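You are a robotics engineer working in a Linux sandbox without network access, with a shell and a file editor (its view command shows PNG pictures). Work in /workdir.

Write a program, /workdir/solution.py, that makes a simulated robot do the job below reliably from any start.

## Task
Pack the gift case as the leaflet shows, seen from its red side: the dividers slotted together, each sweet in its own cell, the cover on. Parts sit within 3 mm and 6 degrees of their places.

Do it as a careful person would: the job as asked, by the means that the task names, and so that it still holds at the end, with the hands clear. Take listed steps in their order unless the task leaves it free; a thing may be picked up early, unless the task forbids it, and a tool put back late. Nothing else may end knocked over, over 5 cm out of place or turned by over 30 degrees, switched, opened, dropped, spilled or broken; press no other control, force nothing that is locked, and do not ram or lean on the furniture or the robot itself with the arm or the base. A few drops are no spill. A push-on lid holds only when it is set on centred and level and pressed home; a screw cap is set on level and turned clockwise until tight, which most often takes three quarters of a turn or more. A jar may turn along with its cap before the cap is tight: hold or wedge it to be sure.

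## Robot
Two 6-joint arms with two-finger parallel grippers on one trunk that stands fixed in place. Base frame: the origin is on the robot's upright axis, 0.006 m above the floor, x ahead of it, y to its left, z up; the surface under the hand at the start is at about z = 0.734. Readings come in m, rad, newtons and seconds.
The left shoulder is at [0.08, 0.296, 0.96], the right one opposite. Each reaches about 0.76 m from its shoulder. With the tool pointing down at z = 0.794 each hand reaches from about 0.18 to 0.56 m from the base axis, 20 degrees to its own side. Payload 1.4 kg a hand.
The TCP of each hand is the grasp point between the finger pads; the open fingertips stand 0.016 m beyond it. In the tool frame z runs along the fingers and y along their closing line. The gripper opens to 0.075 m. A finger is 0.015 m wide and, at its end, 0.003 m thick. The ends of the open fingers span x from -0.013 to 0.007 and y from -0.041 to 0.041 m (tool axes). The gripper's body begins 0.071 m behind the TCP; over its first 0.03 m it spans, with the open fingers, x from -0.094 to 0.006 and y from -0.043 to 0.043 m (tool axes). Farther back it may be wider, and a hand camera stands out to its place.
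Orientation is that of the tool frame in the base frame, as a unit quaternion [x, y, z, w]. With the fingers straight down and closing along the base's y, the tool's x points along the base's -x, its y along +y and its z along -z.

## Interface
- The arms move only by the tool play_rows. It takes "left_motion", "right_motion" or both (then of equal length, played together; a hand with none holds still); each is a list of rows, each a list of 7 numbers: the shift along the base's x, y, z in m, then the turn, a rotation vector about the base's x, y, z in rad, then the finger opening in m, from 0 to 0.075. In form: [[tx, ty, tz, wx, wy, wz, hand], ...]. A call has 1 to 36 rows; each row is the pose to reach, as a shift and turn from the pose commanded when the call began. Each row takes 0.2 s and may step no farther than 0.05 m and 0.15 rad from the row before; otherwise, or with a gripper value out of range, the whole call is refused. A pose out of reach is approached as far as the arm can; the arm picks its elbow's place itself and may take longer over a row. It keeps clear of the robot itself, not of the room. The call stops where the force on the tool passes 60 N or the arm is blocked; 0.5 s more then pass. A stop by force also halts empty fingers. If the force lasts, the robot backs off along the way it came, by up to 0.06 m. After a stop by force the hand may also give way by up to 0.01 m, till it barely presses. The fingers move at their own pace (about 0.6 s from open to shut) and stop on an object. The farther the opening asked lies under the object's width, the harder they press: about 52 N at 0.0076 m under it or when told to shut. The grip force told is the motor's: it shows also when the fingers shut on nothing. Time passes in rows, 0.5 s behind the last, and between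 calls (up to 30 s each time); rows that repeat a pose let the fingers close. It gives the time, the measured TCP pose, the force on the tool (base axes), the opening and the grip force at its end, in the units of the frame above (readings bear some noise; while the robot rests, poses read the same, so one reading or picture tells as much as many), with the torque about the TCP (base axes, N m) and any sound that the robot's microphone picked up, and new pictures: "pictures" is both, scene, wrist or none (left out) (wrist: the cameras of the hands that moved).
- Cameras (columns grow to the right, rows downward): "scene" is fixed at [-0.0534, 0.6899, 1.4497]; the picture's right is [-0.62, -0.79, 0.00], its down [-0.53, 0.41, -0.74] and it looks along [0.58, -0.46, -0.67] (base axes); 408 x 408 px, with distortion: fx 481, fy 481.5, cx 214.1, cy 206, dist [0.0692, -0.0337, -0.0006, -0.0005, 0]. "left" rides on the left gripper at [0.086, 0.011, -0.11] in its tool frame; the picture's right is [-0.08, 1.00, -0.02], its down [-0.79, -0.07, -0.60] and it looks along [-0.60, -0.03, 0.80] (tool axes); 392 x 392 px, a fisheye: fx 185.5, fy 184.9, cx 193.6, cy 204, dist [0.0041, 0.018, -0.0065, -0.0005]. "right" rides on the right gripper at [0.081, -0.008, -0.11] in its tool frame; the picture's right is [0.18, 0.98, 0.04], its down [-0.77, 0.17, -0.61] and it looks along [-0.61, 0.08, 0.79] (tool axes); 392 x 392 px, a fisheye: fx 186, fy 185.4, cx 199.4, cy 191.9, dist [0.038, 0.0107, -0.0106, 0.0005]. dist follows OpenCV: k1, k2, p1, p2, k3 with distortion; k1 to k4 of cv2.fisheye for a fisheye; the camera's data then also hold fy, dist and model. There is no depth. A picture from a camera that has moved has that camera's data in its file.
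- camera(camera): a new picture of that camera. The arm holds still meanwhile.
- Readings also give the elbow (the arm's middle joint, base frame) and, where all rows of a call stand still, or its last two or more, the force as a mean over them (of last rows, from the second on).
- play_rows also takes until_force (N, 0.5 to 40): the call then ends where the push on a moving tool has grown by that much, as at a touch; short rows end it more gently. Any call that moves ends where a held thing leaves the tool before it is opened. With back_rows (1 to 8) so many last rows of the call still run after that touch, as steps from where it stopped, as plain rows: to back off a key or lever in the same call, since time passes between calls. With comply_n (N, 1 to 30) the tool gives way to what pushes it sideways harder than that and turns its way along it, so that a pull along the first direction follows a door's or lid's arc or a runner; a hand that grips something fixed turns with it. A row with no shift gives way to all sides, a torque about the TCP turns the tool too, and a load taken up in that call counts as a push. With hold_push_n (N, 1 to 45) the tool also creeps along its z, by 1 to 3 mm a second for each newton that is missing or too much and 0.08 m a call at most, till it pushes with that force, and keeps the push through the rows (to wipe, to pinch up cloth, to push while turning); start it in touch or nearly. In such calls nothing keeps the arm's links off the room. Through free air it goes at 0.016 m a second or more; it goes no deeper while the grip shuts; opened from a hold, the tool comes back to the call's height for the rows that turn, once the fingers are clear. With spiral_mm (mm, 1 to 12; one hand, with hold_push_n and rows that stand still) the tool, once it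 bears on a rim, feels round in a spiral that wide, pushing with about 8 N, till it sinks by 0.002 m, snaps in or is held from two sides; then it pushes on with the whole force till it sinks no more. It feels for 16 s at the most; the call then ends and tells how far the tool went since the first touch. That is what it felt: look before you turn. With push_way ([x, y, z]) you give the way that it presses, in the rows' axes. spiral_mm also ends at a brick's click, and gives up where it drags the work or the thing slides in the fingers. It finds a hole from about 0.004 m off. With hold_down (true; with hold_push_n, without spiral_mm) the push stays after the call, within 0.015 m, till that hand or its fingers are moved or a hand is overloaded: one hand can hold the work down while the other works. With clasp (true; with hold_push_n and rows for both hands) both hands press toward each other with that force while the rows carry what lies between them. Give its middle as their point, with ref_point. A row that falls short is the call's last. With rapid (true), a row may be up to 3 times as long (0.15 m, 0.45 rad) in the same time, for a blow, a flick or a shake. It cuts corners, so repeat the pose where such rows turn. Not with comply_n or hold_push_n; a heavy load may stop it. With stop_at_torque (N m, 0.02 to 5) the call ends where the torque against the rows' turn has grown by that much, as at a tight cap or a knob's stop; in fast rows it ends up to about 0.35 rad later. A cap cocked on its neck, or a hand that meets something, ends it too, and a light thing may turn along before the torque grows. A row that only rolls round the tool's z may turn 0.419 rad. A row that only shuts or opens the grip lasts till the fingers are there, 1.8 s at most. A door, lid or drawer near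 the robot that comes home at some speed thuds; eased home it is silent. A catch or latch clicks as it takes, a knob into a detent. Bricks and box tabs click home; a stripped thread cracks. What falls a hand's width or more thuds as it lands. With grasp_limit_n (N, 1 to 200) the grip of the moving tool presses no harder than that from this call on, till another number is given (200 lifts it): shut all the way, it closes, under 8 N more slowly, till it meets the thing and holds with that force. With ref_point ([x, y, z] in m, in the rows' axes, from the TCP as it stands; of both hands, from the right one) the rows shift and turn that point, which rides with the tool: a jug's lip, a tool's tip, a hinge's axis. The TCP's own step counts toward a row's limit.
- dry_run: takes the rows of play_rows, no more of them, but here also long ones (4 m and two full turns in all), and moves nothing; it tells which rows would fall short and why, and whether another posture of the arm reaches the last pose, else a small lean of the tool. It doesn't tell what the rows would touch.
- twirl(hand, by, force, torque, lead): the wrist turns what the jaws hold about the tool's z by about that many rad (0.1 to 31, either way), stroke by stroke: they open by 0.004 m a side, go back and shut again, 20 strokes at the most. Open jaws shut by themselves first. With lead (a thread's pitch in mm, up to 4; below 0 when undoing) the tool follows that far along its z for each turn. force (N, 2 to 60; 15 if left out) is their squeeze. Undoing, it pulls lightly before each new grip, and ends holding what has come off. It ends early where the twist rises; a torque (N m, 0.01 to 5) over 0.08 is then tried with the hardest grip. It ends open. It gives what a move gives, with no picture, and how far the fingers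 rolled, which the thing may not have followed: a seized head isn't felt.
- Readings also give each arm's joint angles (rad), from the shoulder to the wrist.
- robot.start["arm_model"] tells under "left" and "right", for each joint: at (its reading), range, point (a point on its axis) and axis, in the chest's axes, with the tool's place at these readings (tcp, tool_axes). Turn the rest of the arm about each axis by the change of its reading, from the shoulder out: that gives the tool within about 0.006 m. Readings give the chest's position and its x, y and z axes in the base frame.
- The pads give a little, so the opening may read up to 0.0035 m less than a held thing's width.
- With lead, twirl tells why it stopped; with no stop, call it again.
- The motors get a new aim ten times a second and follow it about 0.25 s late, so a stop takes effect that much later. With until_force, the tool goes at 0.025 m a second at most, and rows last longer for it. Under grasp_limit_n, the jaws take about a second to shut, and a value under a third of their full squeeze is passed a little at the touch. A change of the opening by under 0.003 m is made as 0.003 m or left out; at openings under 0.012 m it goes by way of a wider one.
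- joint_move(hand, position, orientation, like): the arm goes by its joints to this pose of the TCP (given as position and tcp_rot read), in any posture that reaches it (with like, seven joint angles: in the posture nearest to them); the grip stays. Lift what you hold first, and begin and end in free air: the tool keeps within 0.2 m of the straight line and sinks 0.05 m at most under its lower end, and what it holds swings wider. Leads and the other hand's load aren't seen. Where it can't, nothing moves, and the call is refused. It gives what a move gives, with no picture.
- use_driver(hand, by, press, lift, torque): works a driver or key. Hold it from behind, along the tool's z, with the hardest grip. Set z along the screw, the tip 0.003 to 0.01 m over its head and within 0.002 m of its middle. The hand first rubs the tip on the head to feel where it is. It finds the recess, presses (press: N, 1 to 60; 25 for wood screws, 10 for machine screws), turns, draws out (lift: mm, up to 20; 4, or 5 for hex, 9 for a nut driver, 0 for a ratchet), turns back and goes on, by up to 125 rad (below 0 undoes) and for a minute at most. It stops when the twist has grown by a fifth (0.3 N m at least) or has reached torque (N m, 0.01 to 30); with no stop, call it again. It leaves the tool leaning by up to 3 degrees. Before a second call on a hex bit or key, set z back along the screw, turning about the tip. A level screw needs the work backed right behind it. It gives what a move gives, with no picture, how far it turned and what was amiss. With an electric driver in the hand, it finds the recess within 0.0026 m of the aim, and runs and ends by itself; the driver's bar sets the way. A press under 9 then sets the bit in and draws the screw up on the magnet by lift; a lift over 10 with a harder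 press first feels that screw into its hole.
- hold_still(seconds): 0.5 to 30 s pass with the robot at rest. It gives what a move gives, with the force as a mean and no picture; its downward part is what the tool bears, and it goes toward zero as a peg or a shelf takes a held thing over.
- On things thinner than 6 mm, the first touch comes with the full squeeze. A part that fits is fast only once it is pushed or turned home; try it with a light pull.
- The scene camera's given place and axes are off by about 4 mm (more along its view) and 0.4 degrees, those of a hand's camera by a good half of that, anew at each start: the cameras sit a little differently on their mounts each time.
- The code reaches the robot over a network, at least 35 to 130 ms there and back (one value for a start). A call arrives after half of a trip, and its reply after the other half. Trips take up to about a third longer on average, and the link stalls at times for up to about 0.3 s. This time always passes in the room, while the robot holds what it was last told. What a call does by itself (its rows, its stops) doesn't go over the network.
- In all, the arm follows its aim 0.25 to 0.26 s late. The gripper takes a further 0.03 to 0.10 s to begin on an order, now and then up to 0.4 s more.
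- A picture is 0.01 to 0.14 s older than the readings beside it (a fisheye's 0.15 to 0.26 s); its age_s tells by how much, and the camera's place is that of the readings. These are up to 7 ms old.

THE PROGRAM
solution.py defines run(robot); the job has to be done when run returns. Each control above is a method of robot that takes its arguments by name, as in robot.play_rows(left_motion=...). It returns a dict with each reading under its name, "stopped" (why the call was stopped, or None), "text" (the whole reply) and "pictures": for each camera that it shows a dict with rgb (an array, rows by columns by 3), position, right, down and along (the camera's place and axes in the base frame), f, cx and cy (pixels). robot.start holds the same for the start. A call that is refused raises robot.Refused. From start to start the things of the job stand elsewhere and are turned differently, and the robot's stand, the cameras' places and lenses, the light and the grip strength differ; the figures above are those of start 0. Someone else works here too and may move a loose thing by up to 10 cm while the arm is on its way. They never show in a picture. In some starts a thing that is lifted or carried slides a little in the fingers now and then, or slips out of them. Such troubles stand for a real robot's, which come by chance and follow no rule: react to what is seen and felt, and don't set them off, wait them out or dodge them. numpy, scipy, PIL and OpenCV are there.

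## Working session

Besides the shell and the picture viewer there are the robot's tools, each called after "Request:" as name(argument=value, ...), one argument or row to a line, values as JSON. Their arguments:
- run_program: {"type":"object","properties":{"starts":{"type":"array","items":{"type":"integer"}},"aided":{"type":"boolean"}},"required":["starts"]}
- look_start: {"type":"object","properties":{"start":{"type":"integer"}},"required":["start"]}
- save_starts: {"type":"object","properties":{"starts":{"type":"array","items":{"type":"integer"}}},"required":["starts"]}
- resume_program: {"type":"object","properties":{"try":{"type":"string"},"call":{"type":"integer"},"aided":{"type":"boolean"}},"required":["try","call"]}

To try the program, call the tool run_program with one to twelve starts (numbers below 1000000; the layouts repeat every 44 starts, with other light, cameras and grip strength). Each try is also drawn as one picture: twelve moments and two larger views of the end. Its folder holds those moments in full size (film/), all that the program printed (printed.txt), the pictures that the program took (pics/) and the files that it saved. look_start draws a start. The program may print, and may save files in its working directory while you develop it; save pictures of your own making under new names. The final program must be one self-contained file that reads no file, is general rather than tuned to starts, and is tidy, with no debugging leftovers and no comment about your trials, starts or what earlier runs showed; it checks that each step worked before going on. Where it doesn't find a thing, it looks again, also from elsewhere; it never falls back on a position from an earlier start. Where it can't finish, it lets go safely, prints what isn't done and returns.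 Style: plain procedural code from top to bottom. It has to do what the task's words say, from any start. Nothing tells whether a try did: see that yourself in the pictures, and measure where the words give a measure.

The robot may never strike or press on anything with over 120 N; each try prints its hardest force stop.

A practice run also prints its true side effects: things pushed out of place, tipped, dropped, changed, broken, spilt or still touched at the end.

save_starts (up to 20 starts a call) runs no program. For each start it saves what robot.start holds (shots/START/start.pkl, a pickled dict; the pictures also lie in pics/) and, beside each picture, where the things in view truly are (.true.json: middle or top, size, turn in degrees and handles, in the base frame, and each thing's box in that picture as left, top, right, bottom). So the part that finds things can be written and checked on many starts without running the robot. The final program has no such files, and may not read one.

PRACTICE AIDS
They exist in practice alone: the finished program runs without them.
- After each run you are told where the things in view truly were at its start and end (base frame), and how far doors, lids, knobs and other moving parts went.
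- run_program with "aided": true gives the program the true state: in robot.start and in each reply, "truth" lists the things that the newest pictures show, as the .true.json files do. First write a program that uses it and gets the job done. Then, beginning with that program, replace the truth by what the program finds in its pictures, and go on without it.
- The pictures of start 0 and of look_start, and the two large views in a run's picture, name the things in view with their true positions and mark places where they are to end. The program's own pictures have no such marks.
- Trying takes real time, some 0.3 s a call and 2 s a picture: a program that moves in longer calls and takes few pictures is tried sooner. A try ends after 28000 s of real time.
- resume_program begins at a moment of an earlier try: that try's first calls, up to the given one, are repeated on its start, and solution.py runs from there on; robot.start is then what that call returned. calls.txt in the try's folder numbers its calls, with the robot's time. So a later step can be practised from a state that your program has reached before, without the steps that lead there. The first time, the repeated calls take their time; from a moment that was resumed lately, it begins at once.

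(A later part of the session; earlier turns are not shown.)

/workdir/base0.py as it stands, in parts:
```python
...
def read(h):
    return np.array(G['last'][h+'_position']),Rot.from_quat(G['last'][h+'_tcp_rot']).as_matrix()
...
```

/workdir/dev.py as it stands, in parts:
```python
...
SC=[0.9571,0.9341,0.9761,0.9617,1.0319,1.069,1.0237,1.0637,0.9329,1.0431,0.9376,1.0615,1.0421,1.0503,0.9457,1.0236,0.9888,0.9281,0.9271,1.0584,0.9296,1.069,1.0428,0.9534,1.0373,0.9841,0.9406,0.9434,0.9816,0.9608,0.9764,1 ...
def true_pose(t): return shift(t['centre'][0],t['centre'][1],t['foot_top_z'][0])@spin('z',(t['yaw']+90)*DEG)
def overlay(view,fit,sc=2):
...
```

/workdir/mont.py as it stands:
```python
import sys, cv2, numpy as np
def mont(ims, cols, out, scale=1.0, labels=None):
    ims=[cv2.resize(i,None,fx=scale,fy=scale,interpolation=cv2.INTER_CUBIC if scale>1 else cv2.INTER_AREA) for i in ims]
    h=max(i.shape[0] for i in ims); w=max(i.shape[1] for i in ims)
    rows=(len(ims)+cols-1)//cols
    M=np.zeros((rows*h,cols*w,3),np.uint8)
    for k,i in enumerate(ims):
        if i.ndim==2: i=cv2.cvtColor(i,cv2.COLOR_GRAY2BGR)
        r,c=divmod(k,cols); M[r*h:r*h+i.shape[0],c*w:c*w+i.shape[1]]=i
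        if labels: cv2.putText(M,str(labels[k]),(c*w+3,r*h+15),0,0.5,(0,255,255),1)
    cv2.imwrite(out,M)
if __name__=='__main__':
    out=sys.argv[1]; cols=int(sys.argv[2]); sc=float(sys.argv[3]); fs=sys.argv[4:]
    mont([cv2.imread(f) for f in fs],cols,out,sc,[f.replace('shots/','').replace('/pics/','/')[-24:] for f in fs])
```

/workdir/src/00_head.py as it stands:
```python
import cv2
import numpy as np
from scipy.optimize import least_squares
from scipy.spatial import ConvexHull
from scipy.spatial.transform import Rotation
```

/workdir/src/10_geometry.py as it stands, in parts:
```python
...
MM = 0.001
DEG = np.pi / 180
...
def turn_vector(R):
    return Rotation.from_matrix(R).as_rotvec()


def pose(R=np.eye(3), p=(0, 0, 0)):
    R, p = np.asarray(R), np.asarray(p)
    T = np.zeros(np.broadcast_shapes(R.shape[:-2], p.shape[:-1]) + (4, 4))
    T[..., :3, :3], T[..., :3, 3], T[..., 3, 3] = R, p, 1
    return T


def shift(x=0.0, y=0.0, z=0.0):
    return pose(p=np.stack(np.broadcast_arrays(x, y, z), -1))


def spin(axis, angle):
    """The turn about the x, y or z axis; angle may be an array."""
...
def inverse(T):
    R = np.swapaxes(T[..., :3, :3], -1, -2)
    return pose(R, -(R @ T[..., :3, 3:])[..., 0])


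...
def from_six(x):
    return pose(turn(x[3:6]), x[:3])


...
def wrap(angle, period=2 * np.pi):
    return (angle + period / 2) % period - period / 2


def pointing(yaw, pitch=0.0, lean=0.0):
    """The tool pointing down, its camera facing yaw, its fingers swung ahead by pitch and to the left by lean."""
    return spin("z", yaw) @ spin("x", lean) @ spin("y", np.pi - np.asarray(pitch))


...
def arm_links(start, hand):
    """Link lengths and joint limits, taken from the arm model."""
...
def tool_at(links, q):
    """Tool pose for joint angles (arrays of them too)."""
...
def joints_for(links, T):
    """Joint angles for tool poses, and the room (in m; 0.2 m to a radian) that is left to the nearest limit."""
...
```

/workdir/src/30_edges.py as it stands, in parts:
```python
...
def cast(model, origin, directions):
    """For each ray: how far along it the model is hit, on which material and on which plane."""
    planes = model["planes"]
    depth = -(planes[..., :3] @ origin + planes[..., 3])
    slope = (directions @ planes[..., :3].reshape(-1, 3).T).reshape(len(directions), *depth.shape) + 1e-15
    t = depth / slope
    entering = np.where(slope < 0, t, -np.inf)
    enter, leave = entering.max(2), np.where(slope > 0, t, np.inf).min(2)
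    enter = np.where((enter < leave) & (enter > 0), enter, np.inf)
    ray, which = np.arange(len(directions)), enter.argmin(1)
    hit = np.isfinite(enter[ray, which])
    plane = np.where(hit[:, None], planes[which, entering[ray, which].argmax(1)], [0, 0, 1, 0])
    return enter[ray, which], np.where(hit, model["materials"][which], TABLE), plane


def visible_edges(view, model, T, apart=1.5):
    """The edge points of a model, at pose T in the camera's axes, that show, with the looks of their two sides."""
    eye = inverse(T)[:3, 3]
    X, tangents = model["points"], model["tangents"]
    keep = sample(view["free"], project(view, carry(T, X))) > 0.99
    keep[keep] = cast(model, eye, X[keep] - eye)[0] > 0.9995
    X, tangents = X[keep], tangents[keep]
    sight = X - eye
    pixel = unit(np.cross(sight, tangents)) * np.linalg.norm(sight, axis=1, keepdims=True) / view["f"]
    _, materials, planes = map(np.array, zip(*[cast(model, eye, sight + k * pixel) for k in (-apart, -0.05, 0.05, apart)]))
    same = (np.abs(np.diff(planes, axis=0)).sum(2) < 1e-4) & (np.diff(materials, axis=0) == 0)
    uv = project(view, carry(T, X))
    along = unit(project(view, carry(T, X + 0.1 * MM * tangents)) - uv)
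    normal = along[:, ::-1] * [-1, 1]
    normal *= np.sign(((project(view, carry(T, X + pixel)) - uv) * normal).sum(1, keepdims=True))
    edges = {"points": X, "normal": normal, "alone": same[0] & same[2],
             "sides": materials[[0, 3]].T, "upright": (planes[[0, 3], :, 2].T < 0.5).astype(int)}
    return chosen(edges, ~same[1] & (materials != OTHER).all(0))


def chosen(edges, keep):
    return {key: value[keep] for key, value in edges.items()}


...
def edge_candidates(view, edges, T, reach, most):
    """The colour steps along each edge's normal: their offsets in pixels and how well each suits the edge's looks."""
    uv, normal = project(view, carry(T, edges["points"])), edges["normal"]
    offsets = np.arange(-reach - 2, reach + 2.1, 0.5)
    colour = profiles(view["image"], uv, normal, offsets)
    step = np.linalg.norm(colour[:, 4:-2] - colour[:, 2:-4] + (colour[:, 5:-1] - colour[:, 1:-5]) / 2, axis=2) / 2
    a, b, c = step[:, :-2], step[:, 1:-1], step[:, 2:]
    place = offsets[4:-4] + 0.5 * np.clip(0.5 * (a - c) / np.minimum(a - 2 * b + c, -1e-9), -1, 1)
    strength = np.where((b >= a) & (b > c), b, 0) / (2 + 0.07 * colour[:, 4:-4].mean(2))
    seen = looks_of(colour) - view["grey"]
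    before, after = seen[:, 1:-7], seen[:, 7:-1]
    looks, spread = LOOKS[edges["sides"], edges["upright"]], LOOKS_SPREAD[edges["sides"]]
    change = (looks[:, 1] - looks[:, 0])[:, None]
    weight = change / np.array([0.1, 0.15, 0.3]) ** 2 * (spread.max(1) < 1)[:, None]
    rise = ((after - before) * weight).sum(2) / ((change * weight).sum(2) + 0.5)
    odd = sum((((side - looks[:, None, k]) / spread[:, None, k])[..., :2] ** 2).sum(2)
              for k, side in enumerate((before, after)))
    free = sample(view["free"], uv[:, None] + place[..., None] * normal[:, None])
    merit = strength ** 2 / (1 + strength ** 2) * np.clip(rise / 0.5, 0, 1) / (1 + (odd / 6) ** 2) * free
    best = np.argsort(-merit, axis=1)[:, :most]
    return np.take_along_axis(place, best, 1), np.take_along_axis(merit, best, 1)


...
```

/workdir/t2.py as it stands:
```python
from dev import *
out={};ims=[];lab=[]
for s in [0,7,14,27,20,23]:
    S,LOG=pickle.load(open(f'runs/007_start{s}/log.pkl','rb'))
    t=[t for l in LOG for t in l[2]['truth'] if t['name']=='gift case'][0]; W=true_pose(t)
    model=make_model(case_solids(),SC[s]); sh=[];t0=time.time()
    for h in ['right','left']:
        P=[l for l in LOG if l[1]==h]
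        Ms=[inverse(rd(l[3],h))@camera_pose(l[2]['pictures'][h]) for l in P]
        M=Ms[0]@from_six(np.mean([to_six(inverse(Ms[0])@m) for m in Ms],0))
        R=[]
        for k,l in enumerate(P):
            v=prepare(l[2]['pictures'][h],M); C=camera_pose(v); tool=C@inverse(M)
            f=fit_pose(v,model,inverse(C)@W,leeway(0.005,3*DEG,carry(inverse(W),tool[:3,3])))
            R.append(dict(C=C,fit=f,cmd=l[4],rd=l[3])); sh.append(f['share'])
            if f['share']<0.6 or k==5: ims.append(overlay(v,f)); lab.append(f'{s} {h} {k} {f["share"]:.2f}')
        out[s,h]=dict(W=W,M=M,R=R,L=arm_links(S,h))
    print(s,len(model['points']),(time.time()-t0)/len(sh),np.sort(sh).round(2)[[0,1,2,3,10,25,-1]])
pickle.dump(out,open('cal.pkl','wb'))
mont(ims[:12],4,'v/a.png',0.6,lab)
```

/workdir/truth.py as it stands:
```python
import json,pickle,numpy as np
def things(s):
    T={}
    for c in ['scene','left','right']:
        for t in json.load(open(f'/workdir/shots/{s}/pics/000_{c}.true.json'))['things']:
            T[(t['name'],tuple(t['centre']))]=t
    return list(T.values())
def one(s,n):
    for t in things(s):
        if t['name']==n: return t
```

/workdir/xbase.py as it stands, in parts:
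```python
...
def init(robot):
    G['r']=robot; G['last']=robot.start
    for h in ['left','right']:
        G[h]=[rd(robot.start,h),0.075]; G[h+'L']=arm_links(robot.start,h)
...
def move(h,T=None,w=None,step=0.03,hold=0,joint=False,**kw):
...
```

View /workdir/v/a.png

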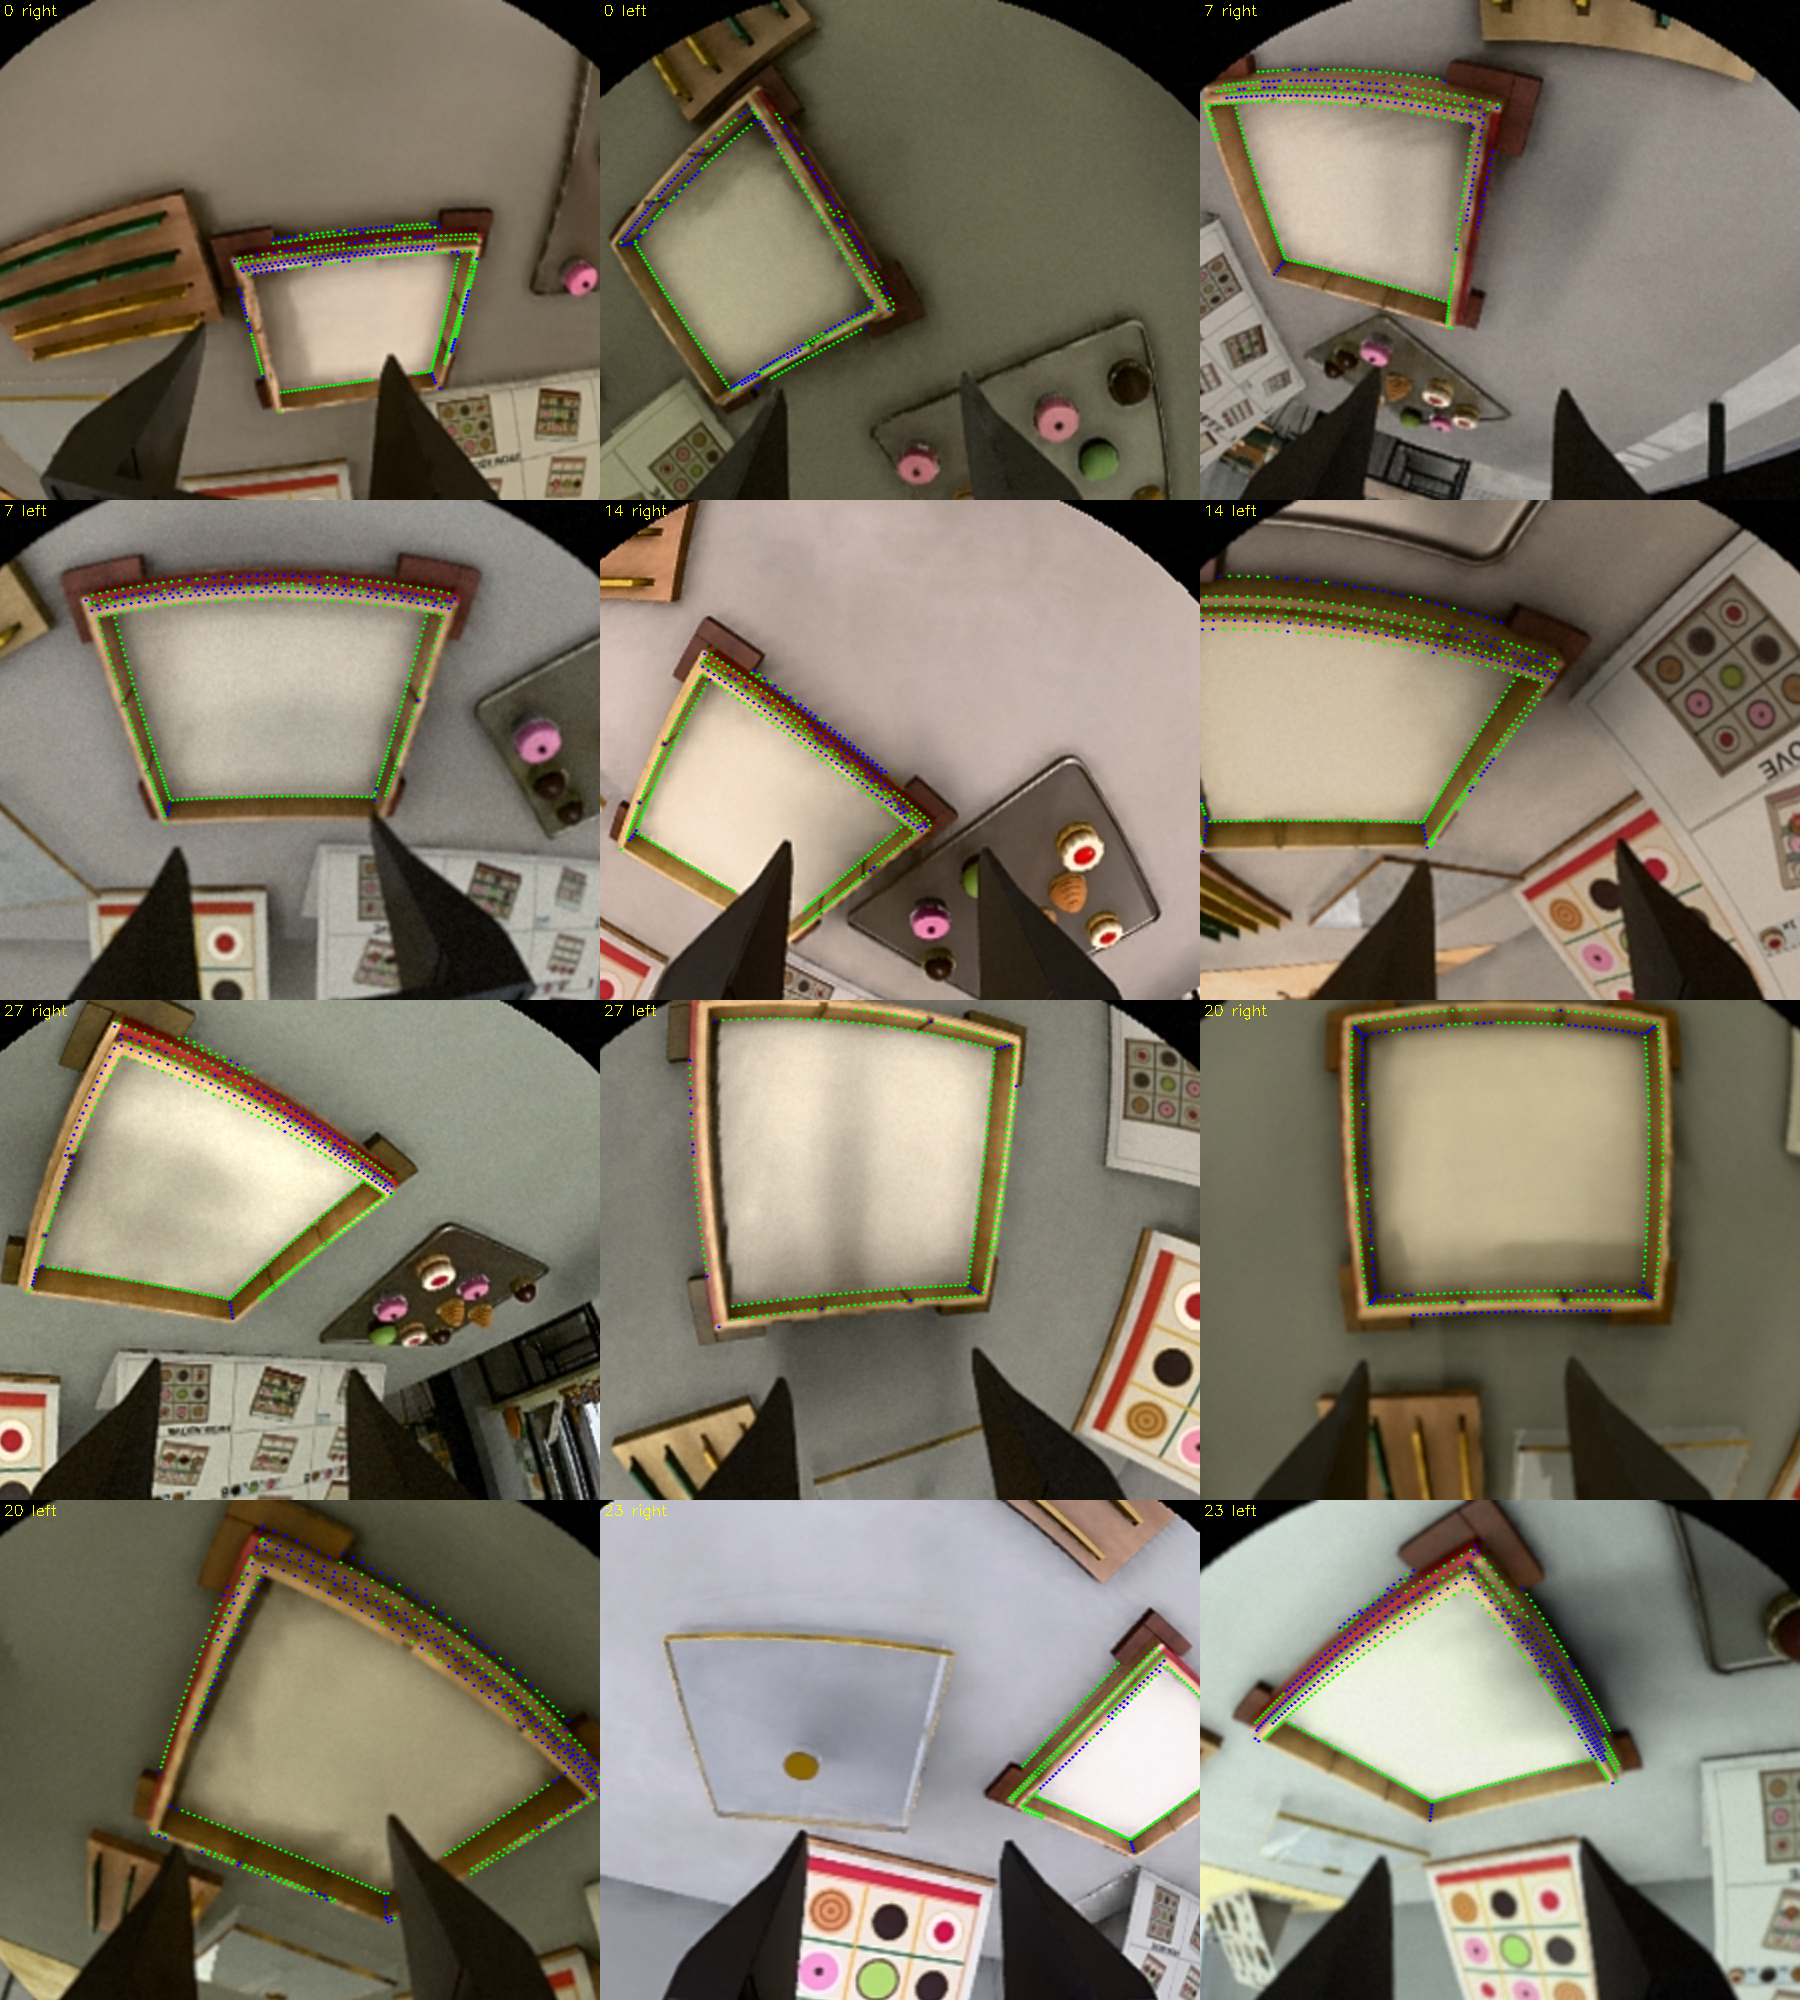

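```bash
cd /workdir && python3 - <<'EOF'
s=open('src/30_edges.py').read()
s=s.replace('''    plane = np.where(hit[:, None], planes[which, entering[ray, which].argmax(1)], [0, 0, 1, 0])
    return enter[ray, which], np.where(hit, model["materials"][which], TABLE), plane
''','''    upright = planes[which, entering[ray, which].argmax(1), 2] < 0.5
    return enter[ray, which], np.where(hit, 2 * model["materials"][which] + upright, 2 * TABLE)
''').replace("on which material and on which plane.","and on what (twice the material, plus 1 if upright).")
s=s.replace('''    _, materials, planes = map(np.array, zip(*[cast(model, eye, sight + k * pixel) for k in (-apart, -0.05, 0.05, apart)]))
    same = (np.abs(np.diff(planes, axis=0)).sum(2) < 1e-4) & (np.diff(materials, axis=0) == 0)
''','''    faces = np.array([cast(model, eye, sight + k * pixel)[1] for k in (-apart, -0.05, 0.05, apart)])
    same = np.diff(faces, axis=0) == 0
''').replace('''"alone": same[0] & same[2],
             "sides": materials[[0, 3]].T, "upright": (planes[[0, 3], :, 2].T < 0.5).astype(int)}
    return chosen(edges, ~same[1] & (materials != OTHER).all(0))''','''"alone": same[0] & same[2], "sides": faces[[0, 3]].T}
    return chosen(edges, ~same[1] & (faces // 2 != OTHER).all(0))''')
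s=s.replace('LOOKS[edges["sides"], edges["upright"]], LOOKS_SPREAD[edges["sides"]]','LOOKS.reshape(-1, 3)[edges["sides"]], LOOKS_SPREAD[edges["sides"] // 2]')
open('src/30_edges.py','w').write(s)
EOF
python3 t2.py; cat > t5.py <<'EOF'
from dev import *
np.set_printoptions(precision=2)
C=pickle.load(open('cal.pkl','rb'))
def torques(L,q):
    def U(q):
        T=tool_at(L,q); a=q[...,1]; b=q[...,1]+q[...,2]-L['crank']; c=q[...,1]+q[...,2]+q[...,3]
        z1=L['upper']*np.cos(a); z2=z1+L['fore']*np.cos(b); z3=z2+L['wrist']*np.cos(c)
        zt=(T@shift(-0.035,0,-0.1))[...,2,3]-L['root'][2]
        return 9.8*(1.4*z1/2+1.0*(z1+z2)/2+0.45*(z2+z3)/2+0.4*z3+0.6*zt)
    return -np.stack([(U(q+1e-5*np.eye(6)[k])-U(q))/1e-5 for k in range(6)],-1)
def sixes(T): return np.c_[T[:,:3,3],Rotation.from_matrix(T[:,:3,:3]).as_rotvec()]
for key,D in C.items():
    L,M,W=D['L'],D['M'],D['W']; R=D['R']; ok=np.array([r['fit']['share']>0.4 for r in R]); ok[0]=0
    Cs=np.array([r['C'] for r in R]); F=np.array([r['fit']['pose'] for r in R]); q=joints_for(L,Cs@inverse(M))[0]; tau=torques(L,q)
    qc=joints_for(L,np.array([r['cmd'] for r in R]))[0]
    def res(x,full=False):
        dq=x[:6]+x[6:12]*(tau-tau.mean(0))+x[12:18]*np.tanh(np.diff(q,axis=0,prepend=q[:1])/0.01)
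        FF=F.copy(); FF[:,:3,3]*=1+x[30]
        T=tool_at(L,q+dq)
        E=inverse(T)@W@from_six(x[24:30])@inverse(FF)@inverse(M@from_six(x[18:24]))
        Rb=pose((spin('z',-q[:,0]*L['side'])@T)[:,:3,:3])
        e=(sixes(Rb@E@inverse(Rb))*[1000,1000,1000,57.3,57.3,57.3])[ok]
        if full: return e
        return np.r_[(e*[1,1,1,3,3,3]).ravel()*2,x[:6]/0.05,x[6:12]/0.01,x[12:18]/0.01,x[18:21]/0.003,x[21:24]/0.005,x[24:27]/0.002,x[27:30]/0.02,x[30]/0.005]
    o=least_squares(res,np.zeros(31),loss='soft_l1'); e=res(o.x,True); d=np.degrees(o.x)
    print(key,(1.48*np.median(abs(e),0)),'max',abs(e).max(0),'chest',R[5]['rd'].get('chest axes'))
    print('   off',d[:6],'flex',d[7:12],'dir',d[12:18],'\n   mount',o.x[18:24]*[1000,1000,1000,57,57,57],'W',o.x[24:30]*[1000,1000,1000,57,57,57],o.x[30].round(4))
EOF
python3 t5.py
```

```text
0 2372 0.11665848323277064 [0.55 0.56 0.57 0.59 0.62 0.67 0.83]
7 2372 0.11326681351175114 [0.54 0.6  0.64 0.76 0.8  0.88 0.97]
14 2372 0.11803225108555385 [0.73 0.74 0.74 0.75 0.84 0.87 0.98]
27 2372 0.11916908439324826 [0.61 0.64 0.67 0.78 0.85 0.88 0.99]
20 2372 0.12030914851597377 [0.48 0.52 0.58 0.59 0.65 0.73 0.93]
23 2372 0.12322915816793636 [0.   0.61 0.67 0.68 0.72 0.84 0.99]
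(0, 'right') [0.3  0.87 0.4  0.17 0.21 0.13] max [4.56 3.56 4.97 0.76 1.19 0.6 ] chest [[1.0, 0.0, 0.0], [0.0, 1.0, 0.0], [0.0, 0.0, 1.0]]
   off [-0.19 -0.17  0.65 -1.6  -0.55  4.32] flex [ 0.04  0.2   0.32  0.05 -0.03] dir [-0.13 -0.01  0.01  0.02 -0.08  0.01] 
   mount [-0.79  3.64 -3.73 -0.09  0.18  0.23] W [ 5.21  1.57 -0.21  0.18  0.78 -0.08] 0.0016
(0, 'left') [0.81 1.32 0.72 0.26 0.1  0.13] max [2.83 5.64 5.86 1.01 1.63 0.56] chest [[1.0, 0.0, 0.0], [0.0, 1.0, 0.0], [0.0, 0.0, 1.0]]
   off [-0.42 -0.29  0.94  1.49 -1.23 -0.42] flex [ 0.06 -0.1   0.88  0.33 -0.06] dir [-0.13  0.    0.03 -0.08  0.01 -0.  ] 
   mount [-2.35  2.79 -3.26  0.17  0.27  0.32] W [-8.32  1.06 -0.28 -0.37  0.75  0.37] 0.0063
(7, 'right') [0.31 0.61 0.61 0.12 0.1  0.04] max [0.81 1.5  2.17 0.34 0.38 0.14] chest [[1.0, 0.0, 0.0], [0.0, 1.0, 0.0], [0.0, 0.0, 1.0]]
   off [ 0.35 -0.04 -0.01 -1.57  0.55  2.5 ] flex [0.02 0.12 0.11 0.26 0.03] dir [-0.12 -0.    0.   -0.01 -0.04 -0.04] 
   mount [ 0.69  3.09 -1.09 -0.01  0.16  0.11] W [ 3.78  1.38 -0.06 -0.09  0.57  0.15] -0.0017
(7, 'left') [0.42 0.27 0.68 0.12 0.2  0.13] max [0.99 1.26 1.2  0.55 0.43 0.23] chest [[1.0, 0.0, 0.0], [0.0, 1.0, 0.0], [0.0, 0.0, 1.0]]
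   off [0.77 0.28 0.35 1.48 2.48 0.56] flex [ 0.08 -0.03  0.57  0.06  0.01] dir [-0.14 -0.08 -0.07 -0.05 -0.04 -0.  ] 
   mount [ 2.36 -1.07 -2.59 -0.06  0.07  0.  ] W [-8.87  0.96 -1.24 -0.17  0.35  0.08] -0.0018
(14, 'right') [0.39 0.54 0.28 0.13 0.19 0.1 ] max [1.13 1.63 0.63 0.49 0.45 0.31] chest [[1.0, 0.0, 0.0], [0.0, 1.0, 0.0], [0.0, 0.0, 1.0]]
   off [ 0.02  0.53 -0.    0.27  1.06  3.07] flex [ 0.02 -0.13  0.47 -0.07  0.03] dir [-0.11 -0.01 -0.01 -0.04 -0.01 -0.04] 
   mount [ 0.25 -1.27  1.96 -0.33  0.17  0.15] W [-2.14 -0.58 -1.55  0.25  0.4  -0.76] -0.0023
(14, 'left') [0.31 0.35 0.43 0.07 0.1  0.05] max [1.13 0.95 1.15 0.42 0.33 0.27] chest [[1.0, 0.0, 0.0], [0.0, 1.0, 0.0], [0.0, 0.0, 1.0]]
   off [ 0.17  0.25 -0.02 -0.66  0.35  0.82] flex [ 0.02 -0.27  0.44  0.26  0.01] dir [-0.12 -0.04 -0.04 -0.02 -0.1  -0.04] 
   mount [-0.83 -0.   -3.22 -0.18  0.18  0.14] W [ 1.65 -0.89 -0.33 -0.11  0.59 -0.59] -0.003
(27, 'right') [0.31 0.54 0.48 0.14 0.09 0.11] max [0.68 0.9  1.45 0.45 0.51 0.38] chest [[1.0, 0.0, 0.0], [0.0, 1.0, 0.0], [0.0, 0.0, 1.0]]
   off [-0.89  0.47  0.15 -0.04 -1.29  2.46] flex [ 0.05 -0.3   0.59 -0.03 -0.05] dir [-0.13 -0.02 -0.04 -0.03 -0.03 -0.07] 
   mount [ 1.21  2.94 -0.99 -0.04  0.22  0.13] W [ 0.37  0.71 -0.68  0.77  0.76 -0.98] -0.0007
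(27, 'left') [0.3  0.24 0.3  0.16 0.12 0.11] max [0.95 2.39 0.67 0.37 0.29 0.49] chest [[1.0, 0.0, 0.0], [0.0, 1.0, 0.0], [0.0, 0.0, 1.0]]
   off [ 0.2   0.26 -0.08  0.16  0.86 -4.8 ] flex [ 0.06 -0.04  0.58  0.03 -0.03] dir [-0.14 -0.03  0.03  0.02 -0.04 -0.03] 
   mount [-2.21  1.09 -3.66 -0.1   0.07  0.13] W [-3.42  1.12 -1.1  -0.25  0.64 -0.58] 0.0005
(20, 'right') [0.4  0.4  0.4  0.21 0.19 0.11] max [1.64 1.07 0.93 0.48 0.57 0.18] chest [[1.0, 0.0, 0.0], [0.0, 1.0, 0.0], [0.0, 0.0, 1.0]]
   off [ 0.11  0.51  0.69 -3.97  0.    2.65] flex [ 0.04  0.11  0.33  0.34 -0.01] dir [-0.11 -0.03 -0.06 -0.06 -0.08 -0.02] 
   mount [-0.92  0.41 -2.17  0.09  0.05  0.1 ] W [10.32  1.09 -7.24 -0.29  0.84  0.37] -0.0089
(20, 'left') [0.6  0.94 0.57 0.22 0.16 0.11] max [2.57 4.56 2.21 1.25 0.66 0.35] chest [[1.0, 0.0, 0.0], [0.0, 1.0, 0.0], [0.0, 0.0, 1.0]]
   off [-0.03  0.25  0.43  0.58 -0.26 -4.99] flex [ 0.13 -0.12  0.48  0.3  -0.01] dir [-0.11 -0.06 -0.04 -0.01  0.   -0.02] 
   mount [ 0.02  0.65 -2.48  0.01  0.21  0.22] W [-7.64  2.12  0.34 -0.26  1.12  0.14] -0.003
(23, 'right') [0.95 0.36 0.77 0.1  0.13 0.11] max [2.28 1.96 1.78 0.53 0.41 0.2 ] chest [[1.0, 0.0, 0.0], [0.0, 1.0, 0.0], [0.0, 0.0, 1.0]]
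   off [ 0.04  0.38 -0.42  0.4  -0.27 -2.02] flex [0.07 0.11 0.47 0.75 0.15] dir [-0.12 -0.04 -0.03 -0.02 -0.08 -0.01] 
   mount [ 0.88  0.91 -0.84 -0.13  0.13  0.05] W [-1.23 -0.64 -0.47 -0.16  0.32  0.14] -0.0065
(23, 'left') [0.29 0.49 0.52 0.16 0.2  0.08] max [0.71 1.08 1.14 0.35 0.39 0.2 ] chest [[1.0, 0.0, 0.0], [0.0, 1.0, 0.0], [0.0, 0.0, 1.0]]
   off [-0.92  0.42  0.33 -0.81 -2.53 -2.73] flex [ 0.11 -0.02  0.22  0.24 -0.03] dir [-0.15 -0.    0.03  0.01 -0.05 -0.01] 
   mount [-2.16  2.72  3.2   0.02 -0.01  0.06] W [ 1.44 -0.86 -1.35 -0.49  0.4   0.03] -0.0042
```

```bash
cd /workdir && cat > t7.py <<'EOF'
exec(open('t5.py').read().split('for key,D')[0])
for key,D in C.items():
    L,M,W=D['L'],D['M'],D['W']; R=D['R']; ok=np.array([r['fit']['share']>0.4 for r in R]); ok[0]=0
    Cs=np.array([r['C'] for r in R]); F=np.array([r['fit']['pose'] for r in R]); q=joints_for(L,Cs@inverse(M))[0]; tau=torques(L,q)
    back=np.tanh(np.diff(q,axis=0,prepend=q[:1])/0.01)*np.radians([-0.125,0,0,0,-0.05,0])
    def res(x,full=False):
        dq=x[:6]+x[6:12]*(tau-tau.mean(0))+back
        FF=F.copy(); FF[:,:3,3]*=1+x[30]
        T=tool_at(L,q+dq); T[:,:3,:3]=tool_at(L,q+dq+x[12:18]*[1,0,0,1,1,1])[:,:3,:3]
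        E=inverse(T)@W@from_six(x[24:30])@inverse(FF)@inverse(M@from_six(x[18:24]))
        Rb=pose((spin('z',-q[:,0]*L['side'])@T)[:,:3,:3])
        e=(sixes(Rb@E@inverse(Rb))*[1000,1000,1000,57.3,57.3,57.3])[ok]
        if full: return e
        return np.r_[(e*[1,1,1,3,3,3]).ravel()*2,x[:6]/0.01,x[6:12]/0.005,x[12:18]/0.06,x[18:21]/0.003,x[21:24]/0.005,x[24:27]/0.001,x[27:30]/0.02,x[30]/0.005]
    o=least_squares(res,np.zeros(31),loss='soft_l1'); e=res(o.x,True); d=np.degrees(o.x)
    print(key,(1.48*np.median(abs(e),0)),'max',abs(e).max(0))
    print('   off',d[:6],'flex',d[7:12],'rot',d[[12,15,16,17]],'\n   mount(tool)',M[:3,:3]@o.x[18:21]*1000,o.x[21:24]*57,'W',o.x[24:30]*[1000,1000,1000,57,57,57],o.x[30].round(4))
EOF
python3 t7.py
```

```text
(0, 'right') [0.48 0.83 0.49 0.17 0.2  0.14] max [3.93 3.37 5.17 0.72 1.06 0.57]
   off [-0.01 -0.09  0.47 -0.91 -0.24  0.08] flex [ 0.01  0.17  0.17  0.06 -0.  ] rot [-0.63 -0.52 -0.51  4.03] 
   mount(tool) [-0.65  2.52 -6.04] [-0.12  0.3   0.19] W [ 2.62  0.82 -0.13  0.21  0.82 -0.15] 0.0004
(0, 'left') [1.05 1.42 0.51 0.31 0.18 0.15] max [2.43 5.58 5.9  0.92 1.52 0.48]
   off [-0.57 -0.51  1.25  0.14 -0.95  0.06] flex [ 0.04  0.05  0.89  0.01 -0.02] rot [-0.    1.17 -0.46 -0.61] 
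   mount(tool) [ 0.73 -1.95 -3.25] [0.14 0.27 0.25] W [-3.73  0.37 -0.17 -0.59  0.69  0.41] 0.0064
(7, 'right') [0.24 0.48 0.51 0.13 0.09 0.05] max [0.92 1.42 1.84 0.27 0.39 0.16]
   off [ 0.39 -0.03 -0.05 -1.07  0.38  0.12] flex [0.02 0.08 0.17 0.11 0.02] rot [-0.25 -0.26  0.13  2.28] 
   mount(tool) [-2.1   2.61 -3.17] [-0.03  0.2   0.1 ] W [ 1.13  0.43  0.01 -0.2   0.72  0.09] -0.0037
(7, 'left') [0.25 0.33 0.75 0.12 0.21 0.11] max [1.4  1.49 1.55 0.55 0.36 0.22]
   off [ 0.78  0.17  0.33  1.28  2.81 -0.05] flex [ 0.02  0.12  0.42 -0.12  0.  ] rot [-0.31  0.06 -0.58  0.51] 
   mount(tool) [ 2.56  2.28 -1.14] [-0.08  0.06  0.01] W [-7.13  0.72 -0.46 -0.46  0.18  0.2 ] 0.0001
(14, 'right') [0.45 0.52 0.23 0.12 0.22 0.11] max [0.93 1.59 1.01 0.46 0.43 0.33]
   off [-0.02  0.24  0.12 -0.07  0.99  0.12] flex [ 0.02  0.02  0.44 -0.16  0.  ] rot [0.02 0.48 0.12 2.98] 
   mount(tool) [0.06 2.34 2.63] [-0.33  0.18  0.12] W [-0.7  -0.25 -0.47  0.22  0.33 -0.79] -0.001
(14, 'left') [0.27 0.29 0.63 0.08 0.09 0.09] max [1.13 0.94 1.18 0.44 0.39 0.34]
   off [ 0.22  0.29 -0.07 -0.43  0.58  0.05] flex [ 0.02 -0.21  0.31  0.3   0.01] rot [-0.   -0.21 -0.33  0.85] 
   mount(tool) [ 1.82 -1.08 -3.33] [-0.14  0.18  0.15] W [ 0.66 -0.32  0.1  -0.18  0.69 -0.62] -0.0037
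(27, 'right') [0.32 0.52 0.44 0.15 0.1  0.12] max [0.63 1.   1.87 0.42 0.42 0.39]
   off [-0.9   0.38  0.19  0.01 -1.42  0.12] flex [ 0.04 -0.23  0.52 -0.03 -0.  ] rot [0.03 0.03 0.31 2.27] 
   mount(tool) [-1.79  2.92 -2.56] [-0.05  0.26  0.13] W [ 0.18  0.46 -0.16  0.61  0.66 -0.94] -0.0009
(27, 'left') [0.43 0.36 0.37 0.16 0.13 0.14] max [1.   2.33 1.41 0.38 0.27 0.49]
   off [ 0.18  0.06  0.09 -0.04  0.81 -0.12] flex [ 0.02  0.05  0.41 -0.07 -0.01] rot [ 0.04  0.09 -0.09 -4.67] 
   mount(tool) [ 1.94  1.25 -3.35] [-0.08  0.14  0.1 ] W [-2.73  0.62 -0.28 -0.43  0.54 -0.57] 0.0012
(20, 'right') [0.71 0.46 0.44 0.25 0.15 0.1 ] max [2.19 1.3  1.26 0.47 0.47 0.19]
   off [ 0.01  0.15  0.29 -3.16 -0.11  0.09] flex [ 0.06 -0.01  0.38  0.06 -0.01] rot [ 0.25 -0.36  0.21  2.67] 
   mount(tool) [ 0.57  0.69 -3.45] [0.13 0.07 0.07] W [10.73  0.62 -1.73 -0.21  0.55  0.44] -0.0074
(20, 'left') [0.65 1.16 0.86 0.23 0.19 0.09] max [2.59 4.26 2.3  1.29 0.54 0.33]
   off [-0.17  0.25  0.22 -0.09  0.13 -0.15] flex [ 0.07  0.45  0.18  0.02 -0.  ] rot [ 0.36  0.69 -0.48 -4.64] 
   mount(tool) [ 1.91  3.49 -0.33] [0.02 0.3  0.23] W [-2.91  0.98  0.24 -0.47  1.03  0.17] -0.004
(23, 'right') [0.79 0.47 1.   0.1  0.2  0.12] max [2.27 2.16 1.97 0.55 0.38 0.28]
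   off [-0.01  0.12 -0.2  -0.12 -0.55 -0.06] flex [0.06 0.19 0.25 0.55 0.03] rot [ 0.18  0.64  0.48 -1.95] 
   mount(tool) [ 0.29 -0.62 -1.15] [-0.17  0.15  0.1 ] W [-0.24 -0.14 -0.02 -0.3   0.37  0.17] -0.0045
(23, 'left') [0.2  0.6  0.41 0.14 0.21 0.08] max [0.63 1.37 1.12 0.39 0.44 0.19]
   off [-0.86  0.33  0.34 -0.35 -2.32 -0.04] flex [ 0.1  -0.13  0.25  0.04 -0.01] rot [-0.15 -0.64 -0.37 -2.73] 
   mount(tool) [-4.13 -0.67  0.15] [0.03 0.04 0.05] W [ 0.2  -0.3  -0.26 -0.7   0.27  0.05] -0.0042
```

```bash
cd /workdir && cat truth.py && cat > t8.py <<'EOF'
from dev import *
S=pickle.load(open('shots/0/start.pkl','rb')); LK={h:arm_links(S,h) for h in ['left','right']}
print(LK['right'])
def room(h,T): return np.minimum(joints_for(LK[h],T)[1],joints_for(LK[h],shift(0,0,0.03)@T)[1])
for s in range(44):
    th=TR.things(s); th=list(th.values()) if isinstance(th,dict) else th
    g=lambda n:[t for t in th if t['name']==n]
    if not g('gift case'): print(s,'no case'); continue
    W=true_pose(g('gift case')[0]); z=SC[s]*MM; out=f'{s} {W[:2,3]} '
    P=np.radians(np.arange(10,61,5))
    for h in ['left','right']:
        m=[]
        for i in (1,0,-1):
            for j in (1,0,-1):
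                r=np.max([room(h,W@shift(i*56*z,j*56*z,0.025)@pointing(y,P)) for y in (0,np.pi/2,-np.pi/2)],0)>0.003
                m.append(int(round(np.degrees(P[r.argmax()]))) if r.any() else 99)
        out+=f'{h[0]}{m} '.replace(', ',' ')
    if g('divider rack'):
        t=g('divider rack')[0]; K=shift(*t['centre'][:2],t['foot_top_z'][0])@spin('z',wrap((t['yaw']+90)*DEG,np.pi))
        p,off,side,lean=np.meshgrid(np.radians(np.arange(-20,36,5)),np.array([-56,0,56])*z,[0,np.pi],np.radians(np.arange(-30,31,1)),indexing='ij')
        G=spin('z',side)@spin('x',lean)@shift(off,0,0.026)@pointing(0,p)
        for k,dst in enumerate([W@shift(28*z,0,6*z)@spin('z',np.pi/2),W@shift(-28*z,0,6*z)@spin('z',np.pi/2),W@shift(0,28*z,6*z),W@shift(0,-28*z,6*z)]):
            src=K@shift(RACK_SLOTS[k]*z,0,6*z)@spin('z',np.pi/2); out+=' |'
            for h in ['right','left']:
                a,b=[np.where(room(h,X@G)>0.004,abs(lean)/DEG,99).min((2,3)) for X in (src,dst)]
                c=2*a+b+abs(off[...,0,0])*10+abs(p[...,0,0]-0.1); i=np.unravel_index(c.argmin(),c.shape)
                if h=='right': out+=f'{a[i]:.0f},{b[i]:.0f}(p{p[i][0,0]/DEG:.0f},{off[i][0,0]/z:.0f})'; c0=c.min()
                elif c.min()<c0-1: out+=f' L{a[i]:.0f},{b[i]:.0f}'
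    print(out)
EOF
python3 t8.py
```

```text
import json,pickle,numpy as np
def things(s):
    T={}
    for c in ['scene','left','right']:
        for t in json.load(open(f'/workdir/shots/{s}/pics/000_{c}.true.json'))['things']:
            T[(t['name'],tuple(t['centre']))]=t
    return list(T.values())
def one(s,n):
    for t in things(s):
        if t['name']==n: return t
{'side': 1, 'root': array([ 0.06, -0.3 ,  0.96]), 'offset': np.float64(0.02000099997500124), 'upper': np.float64(0.26401299210455537), 'fore': np.float64(0.25231684446346425), 'crank': np.float64(0.23974925328286045), 'wrist': np.float64(0.07401184883085365), 'tcp': array([0.044, 0.   , 0.166]), 'low': array([-2.583, -1.536,  0.035, -1.536,  0.035, -2.059]), 'high': array([3.019, 2.059, 3.054, 1.536, 3.107, 2.059])}
0 no case
1 [ 0.497 -0.051] l[25 35 50 10 25 35 10 10 25] r[25 20 15 15 10 10 10 10 10]  |0,0(p5,0) |0,0(p5,0) |0,0(p10,0) |0,0(p5,0)
2 no case
3 no case
4 no case
5 [0.535 0.072] l[20 25 35 10 15 20 10 10 10] r[99 50 40 45 35 25 35 20 10]  |0,6(p-20,56) L0,0 |0,0(p35,0) |0,0(p25,-56) |0,0(p30,0)
6 [ 0.494 -0.006] l[20 25 35 10 15 25 10 10 10] r[35 25 15 25 10 10 10 10 10]  |0,0(p20,0) |0,0(p5,0) |0,0(p20,0) |0,0(p10,0)
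7 [0.583 0.099] l[30 35 45 15 20 30 10 10 15] r[99 99 55 99 50 40 50 35 25]  |0,19(p-20,56) L0,4 |0,5(p-20,56) L0,0 |0,8(p35,-56) L0,0 |0,0(p30,-56)
8 no case
9 [ 0.538 -0.111] l[45 60 99 30 45 60 20 30 45] r[30 25 20 15 10 10 10 10 10]  |0,0(p0,0) |0,0(p5,0) |0,0(p15,0) |0,0(p5,0)
10 [0.502 0.016] l[20 25 30 10 10 20 10 10 10] r[40 30 20 30 15 10 20 10 10]  |0,0(p25,0) |0,0(p10,0) |0,0(p25,0) |0,0(p15,0)
11 [0.467 0.13 ] l[10 10 10 10 10 10 10 10 10] r[99 45 35 50 35 20 35 20 10]  |0,0(p35,-56) |0,0(p30,0) |0,0(p30,-56) |0,0(p25,0)
12 [ 0.494 -0.047] l[25 35 45 15 20 30 10 10 20] r[30 20 10 15 10 10 10 10 10]  |0,0(p15,0) |0,0(p5,0) |0,0(p10,0) |0,0(p5,0)
13 [0.505 0.074] l[10 20 25 10 10 15 10 10 10] r[55 40 30 40 30 20 30 15 10]  |0,0(p-15,56) |0,0(p25,0) |0,0(p35,0) |0,0(p25,0)
14 [ 0.512 -0.038] l[25 35 50 15 25 35 10 10 25] r[30 25 20 20 10 10 10 10 10]  |0,0(p-5,0) |0,0(p5,0) |0,0(p15,0) |0,0(p10,0)
15 [ 0.533 -0.011] l[30 35 45 15 25 35 10 10 20] r[45 35 25 30 20 10 20 10 10]  |0,0(p-20,0) |0,0(p15,0) |0,0(p25,0) |0,0(p15,0)
16 no case
17 no case
18 no case
19 [ 0.516 -0.046] l[30 40 55 15 25 40 10 15 25] r[35 25 20 20 10 10 10 10 10]  |0,0(p-10,0) |0,0(p5,0) |0,0(p15,0) |0,0(p10,0)
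20 [ 0.466 -0.061] l[20 30 40 10 15 30 10 10 20] r[15 10 10 10 10 10 10 10 10]  |0,0(p5,0) |0,0(p5,0) |0,0(p5,0) |0,0(p5,0)
21 [ 0.51  -0.027] l[25 35 45 10 20 35 10 10 20] r[35 25 20 25 15 10 10 10 10]  |0,0(p-5,0) |0,0(p5,0) |0,0(p20,0) |0,0(p10,0)
22 [0.52  0.001] l[25 30 40 10 20 30 10 10 15] r[45 30 25 30 20 10 15 10 10]  |0,0(p-15,0) |0,0(p15,0) |0,0(p25,0) |0,0(p15,0)
23 no case
24 [ 0.477 -0.072] l[25 35 45 15 20 35 10 10 20] r[20 10 10 10 10 10 10 10 10]  |0,0(p5,0) |0,0(p5,0) |0,0(p5,0) |0,0(p5,0)
25 [0.458 0.13 ] l[10 10 10 10 10 10 10 10 10] r[60 45 35 45 30 20 30 20 10]  |0,0(p-20,56) |0,0(p25,0) |0,0(p25,-56) |0,0(p25,0)
26 [ 0.489 -0.085] l[30 40 50 20 30 40 10 15 30] r[20 10 10 10 10 10 10 10 10]  |0,0(p5,0) |0,0(p5,0) |0,0(p5,0) |0,0(p5,0)
27 [0.522 0.076] l[15 20 25 10 10 15 10 10 10] r[60 45 35 50 35 25 35 20 10]  |0,0(p35,-56) |0,0(p30,0) |0,0(p30,-56) |0,0(p30,0)
28 no case
29 no case
30 [ 0.545 -0.133] l[50 99 99 40 50 99 25 40 50] r[30 20 15 15 10 10 10 10 10]  |0,0(p0,0) |0,0(p5,0) |0,0(p15,0) |0,0(p5,0)
31 no case
32 [0.48  0.013] l[10 20 30 10 10 15 10 10 10] r[35 25 15 20 10 10 10 10 10] 
33 [0.545 0.11 ] l[20 25 30 10 10 20 10 10 10] r[99 60 45 60 45 35 45 30 20]  |0,11(p-20,56) L0,0 |0,0(p35,-56) |0,3(p35,-56) L0,0 |0,0(p25,-56)
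34 [ 0.549 -0.113] l[50 60 99 35 45 99 20 35 50] r[30 25 20 20 10 10 10 10 10]  |0,0(p-10,0) |0,0(p5,0) |0,0(p15,0) |0,0(p10,0)
35 [0.501 0.147] l[10 10 15 10 10 10 10 10 10] r[99 55 45 60 45 35 45 35 20] 
36 [0.598 0.049] l[35 40 50 25 30 35 10 15 25] r[99 60 50 60 45 35 50 35 25]  |0,13(p-20,56) |0,2(p35,-56) L0,0 |0,5(p35,-56) |0,0(p30,-56)
37 [ 0.566 -0.034] l[40 50 60 25 35 45 10 20 30] r[50 40 30 35 25 15 20 10 10]  |0,1(p-20,56) |0,0(p-10,0) |0,0(p30,0) |0,0(p20,0)
38 no case
39 no case
40 [ 0.552 -0.085] l[45 55 99 30 40 55 15 30 40] r[35 30 25 25 15 10 10 10 10]  |0,0(p-15,0) |0,0(p5,0) |0,0(p20,0) |0,0(p10,0)
41 no case
42 [ 0.525 -0.08 ] l[35 50 99 25 35 50 10 20 35] r[30 25 20 15 10 10 10 10 10]  |0,0(p-5,0) |0,0(p5,0) |0,0(p15,0) |0,0(p5,0)
43 no case
```

```bash
cd /workdir && cat > x.py <<'EOF'
def run(robot):
    init(robot); h='right'; L=G[h+'L']; rng=np.random.default_rng(0)
    T=shift(0.48,-0.1,0.86)@pointing(np.pi/2,0.1); q0=joints_for(L,T)[0]; print(q0)
    r=robot.joint_move(hand=h,position=T[:3,3].tolist(),orientation=Rotation.from_matrix(T[:3,:3]).as_quat().tolist()); G[h][0]=T
    def rep(tag,r): print(tag,((np.array(r[h+'_position'])-T[:3,3])*1000).round(1),((np.delete(r[h+'_joint angles'],2)-q0)*1000).round(),r[h+'_ft_force'],r['clock'])
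    rep('jm',r); print(r['text'])
    for k in range(3): rep('still',move(h))
    for k in range(2): rep('hold',robot.hold_still(seconds=3))
    def play(P):
        T0=G[h][0]; G[h][0]=P[-1]
        return robot.play_rows(right_motion=[[*map(float,p[:3,3]-T0[:3,3]),*map(float,turn_vector(p[:3,:3]@T0[:3,:3].T)),0.075] for p in P])
    for s in (1,-1,1,-1):
        rep('side%d'%s,play(tool_at(L,q0+s*np.array([1,2,2,2,1.5,1,0.5,0])[:,None]*0.015)))
    for k in range(8):
        s=rng.choice([-1,1],6); a=np.repeat(np.linspace(1,0,9)*(-1)**np.arange(9),1+k//4)
        rep('degauss',play(tool_at(L,q0+s*a[:,None]*0.015)))
    for ax in range(3):
        for d in [0.5,1,1.5,2,3,4,3,2,1,0]:
            rep(f'ax{ax} {d}',move(h,shift(*np.eye(3)[ax]*d*MM)@T))
EOF
cat src/00_head.py src/10_geometry.py xbase.py x.py > solution.py
```

```text
(no output)
```

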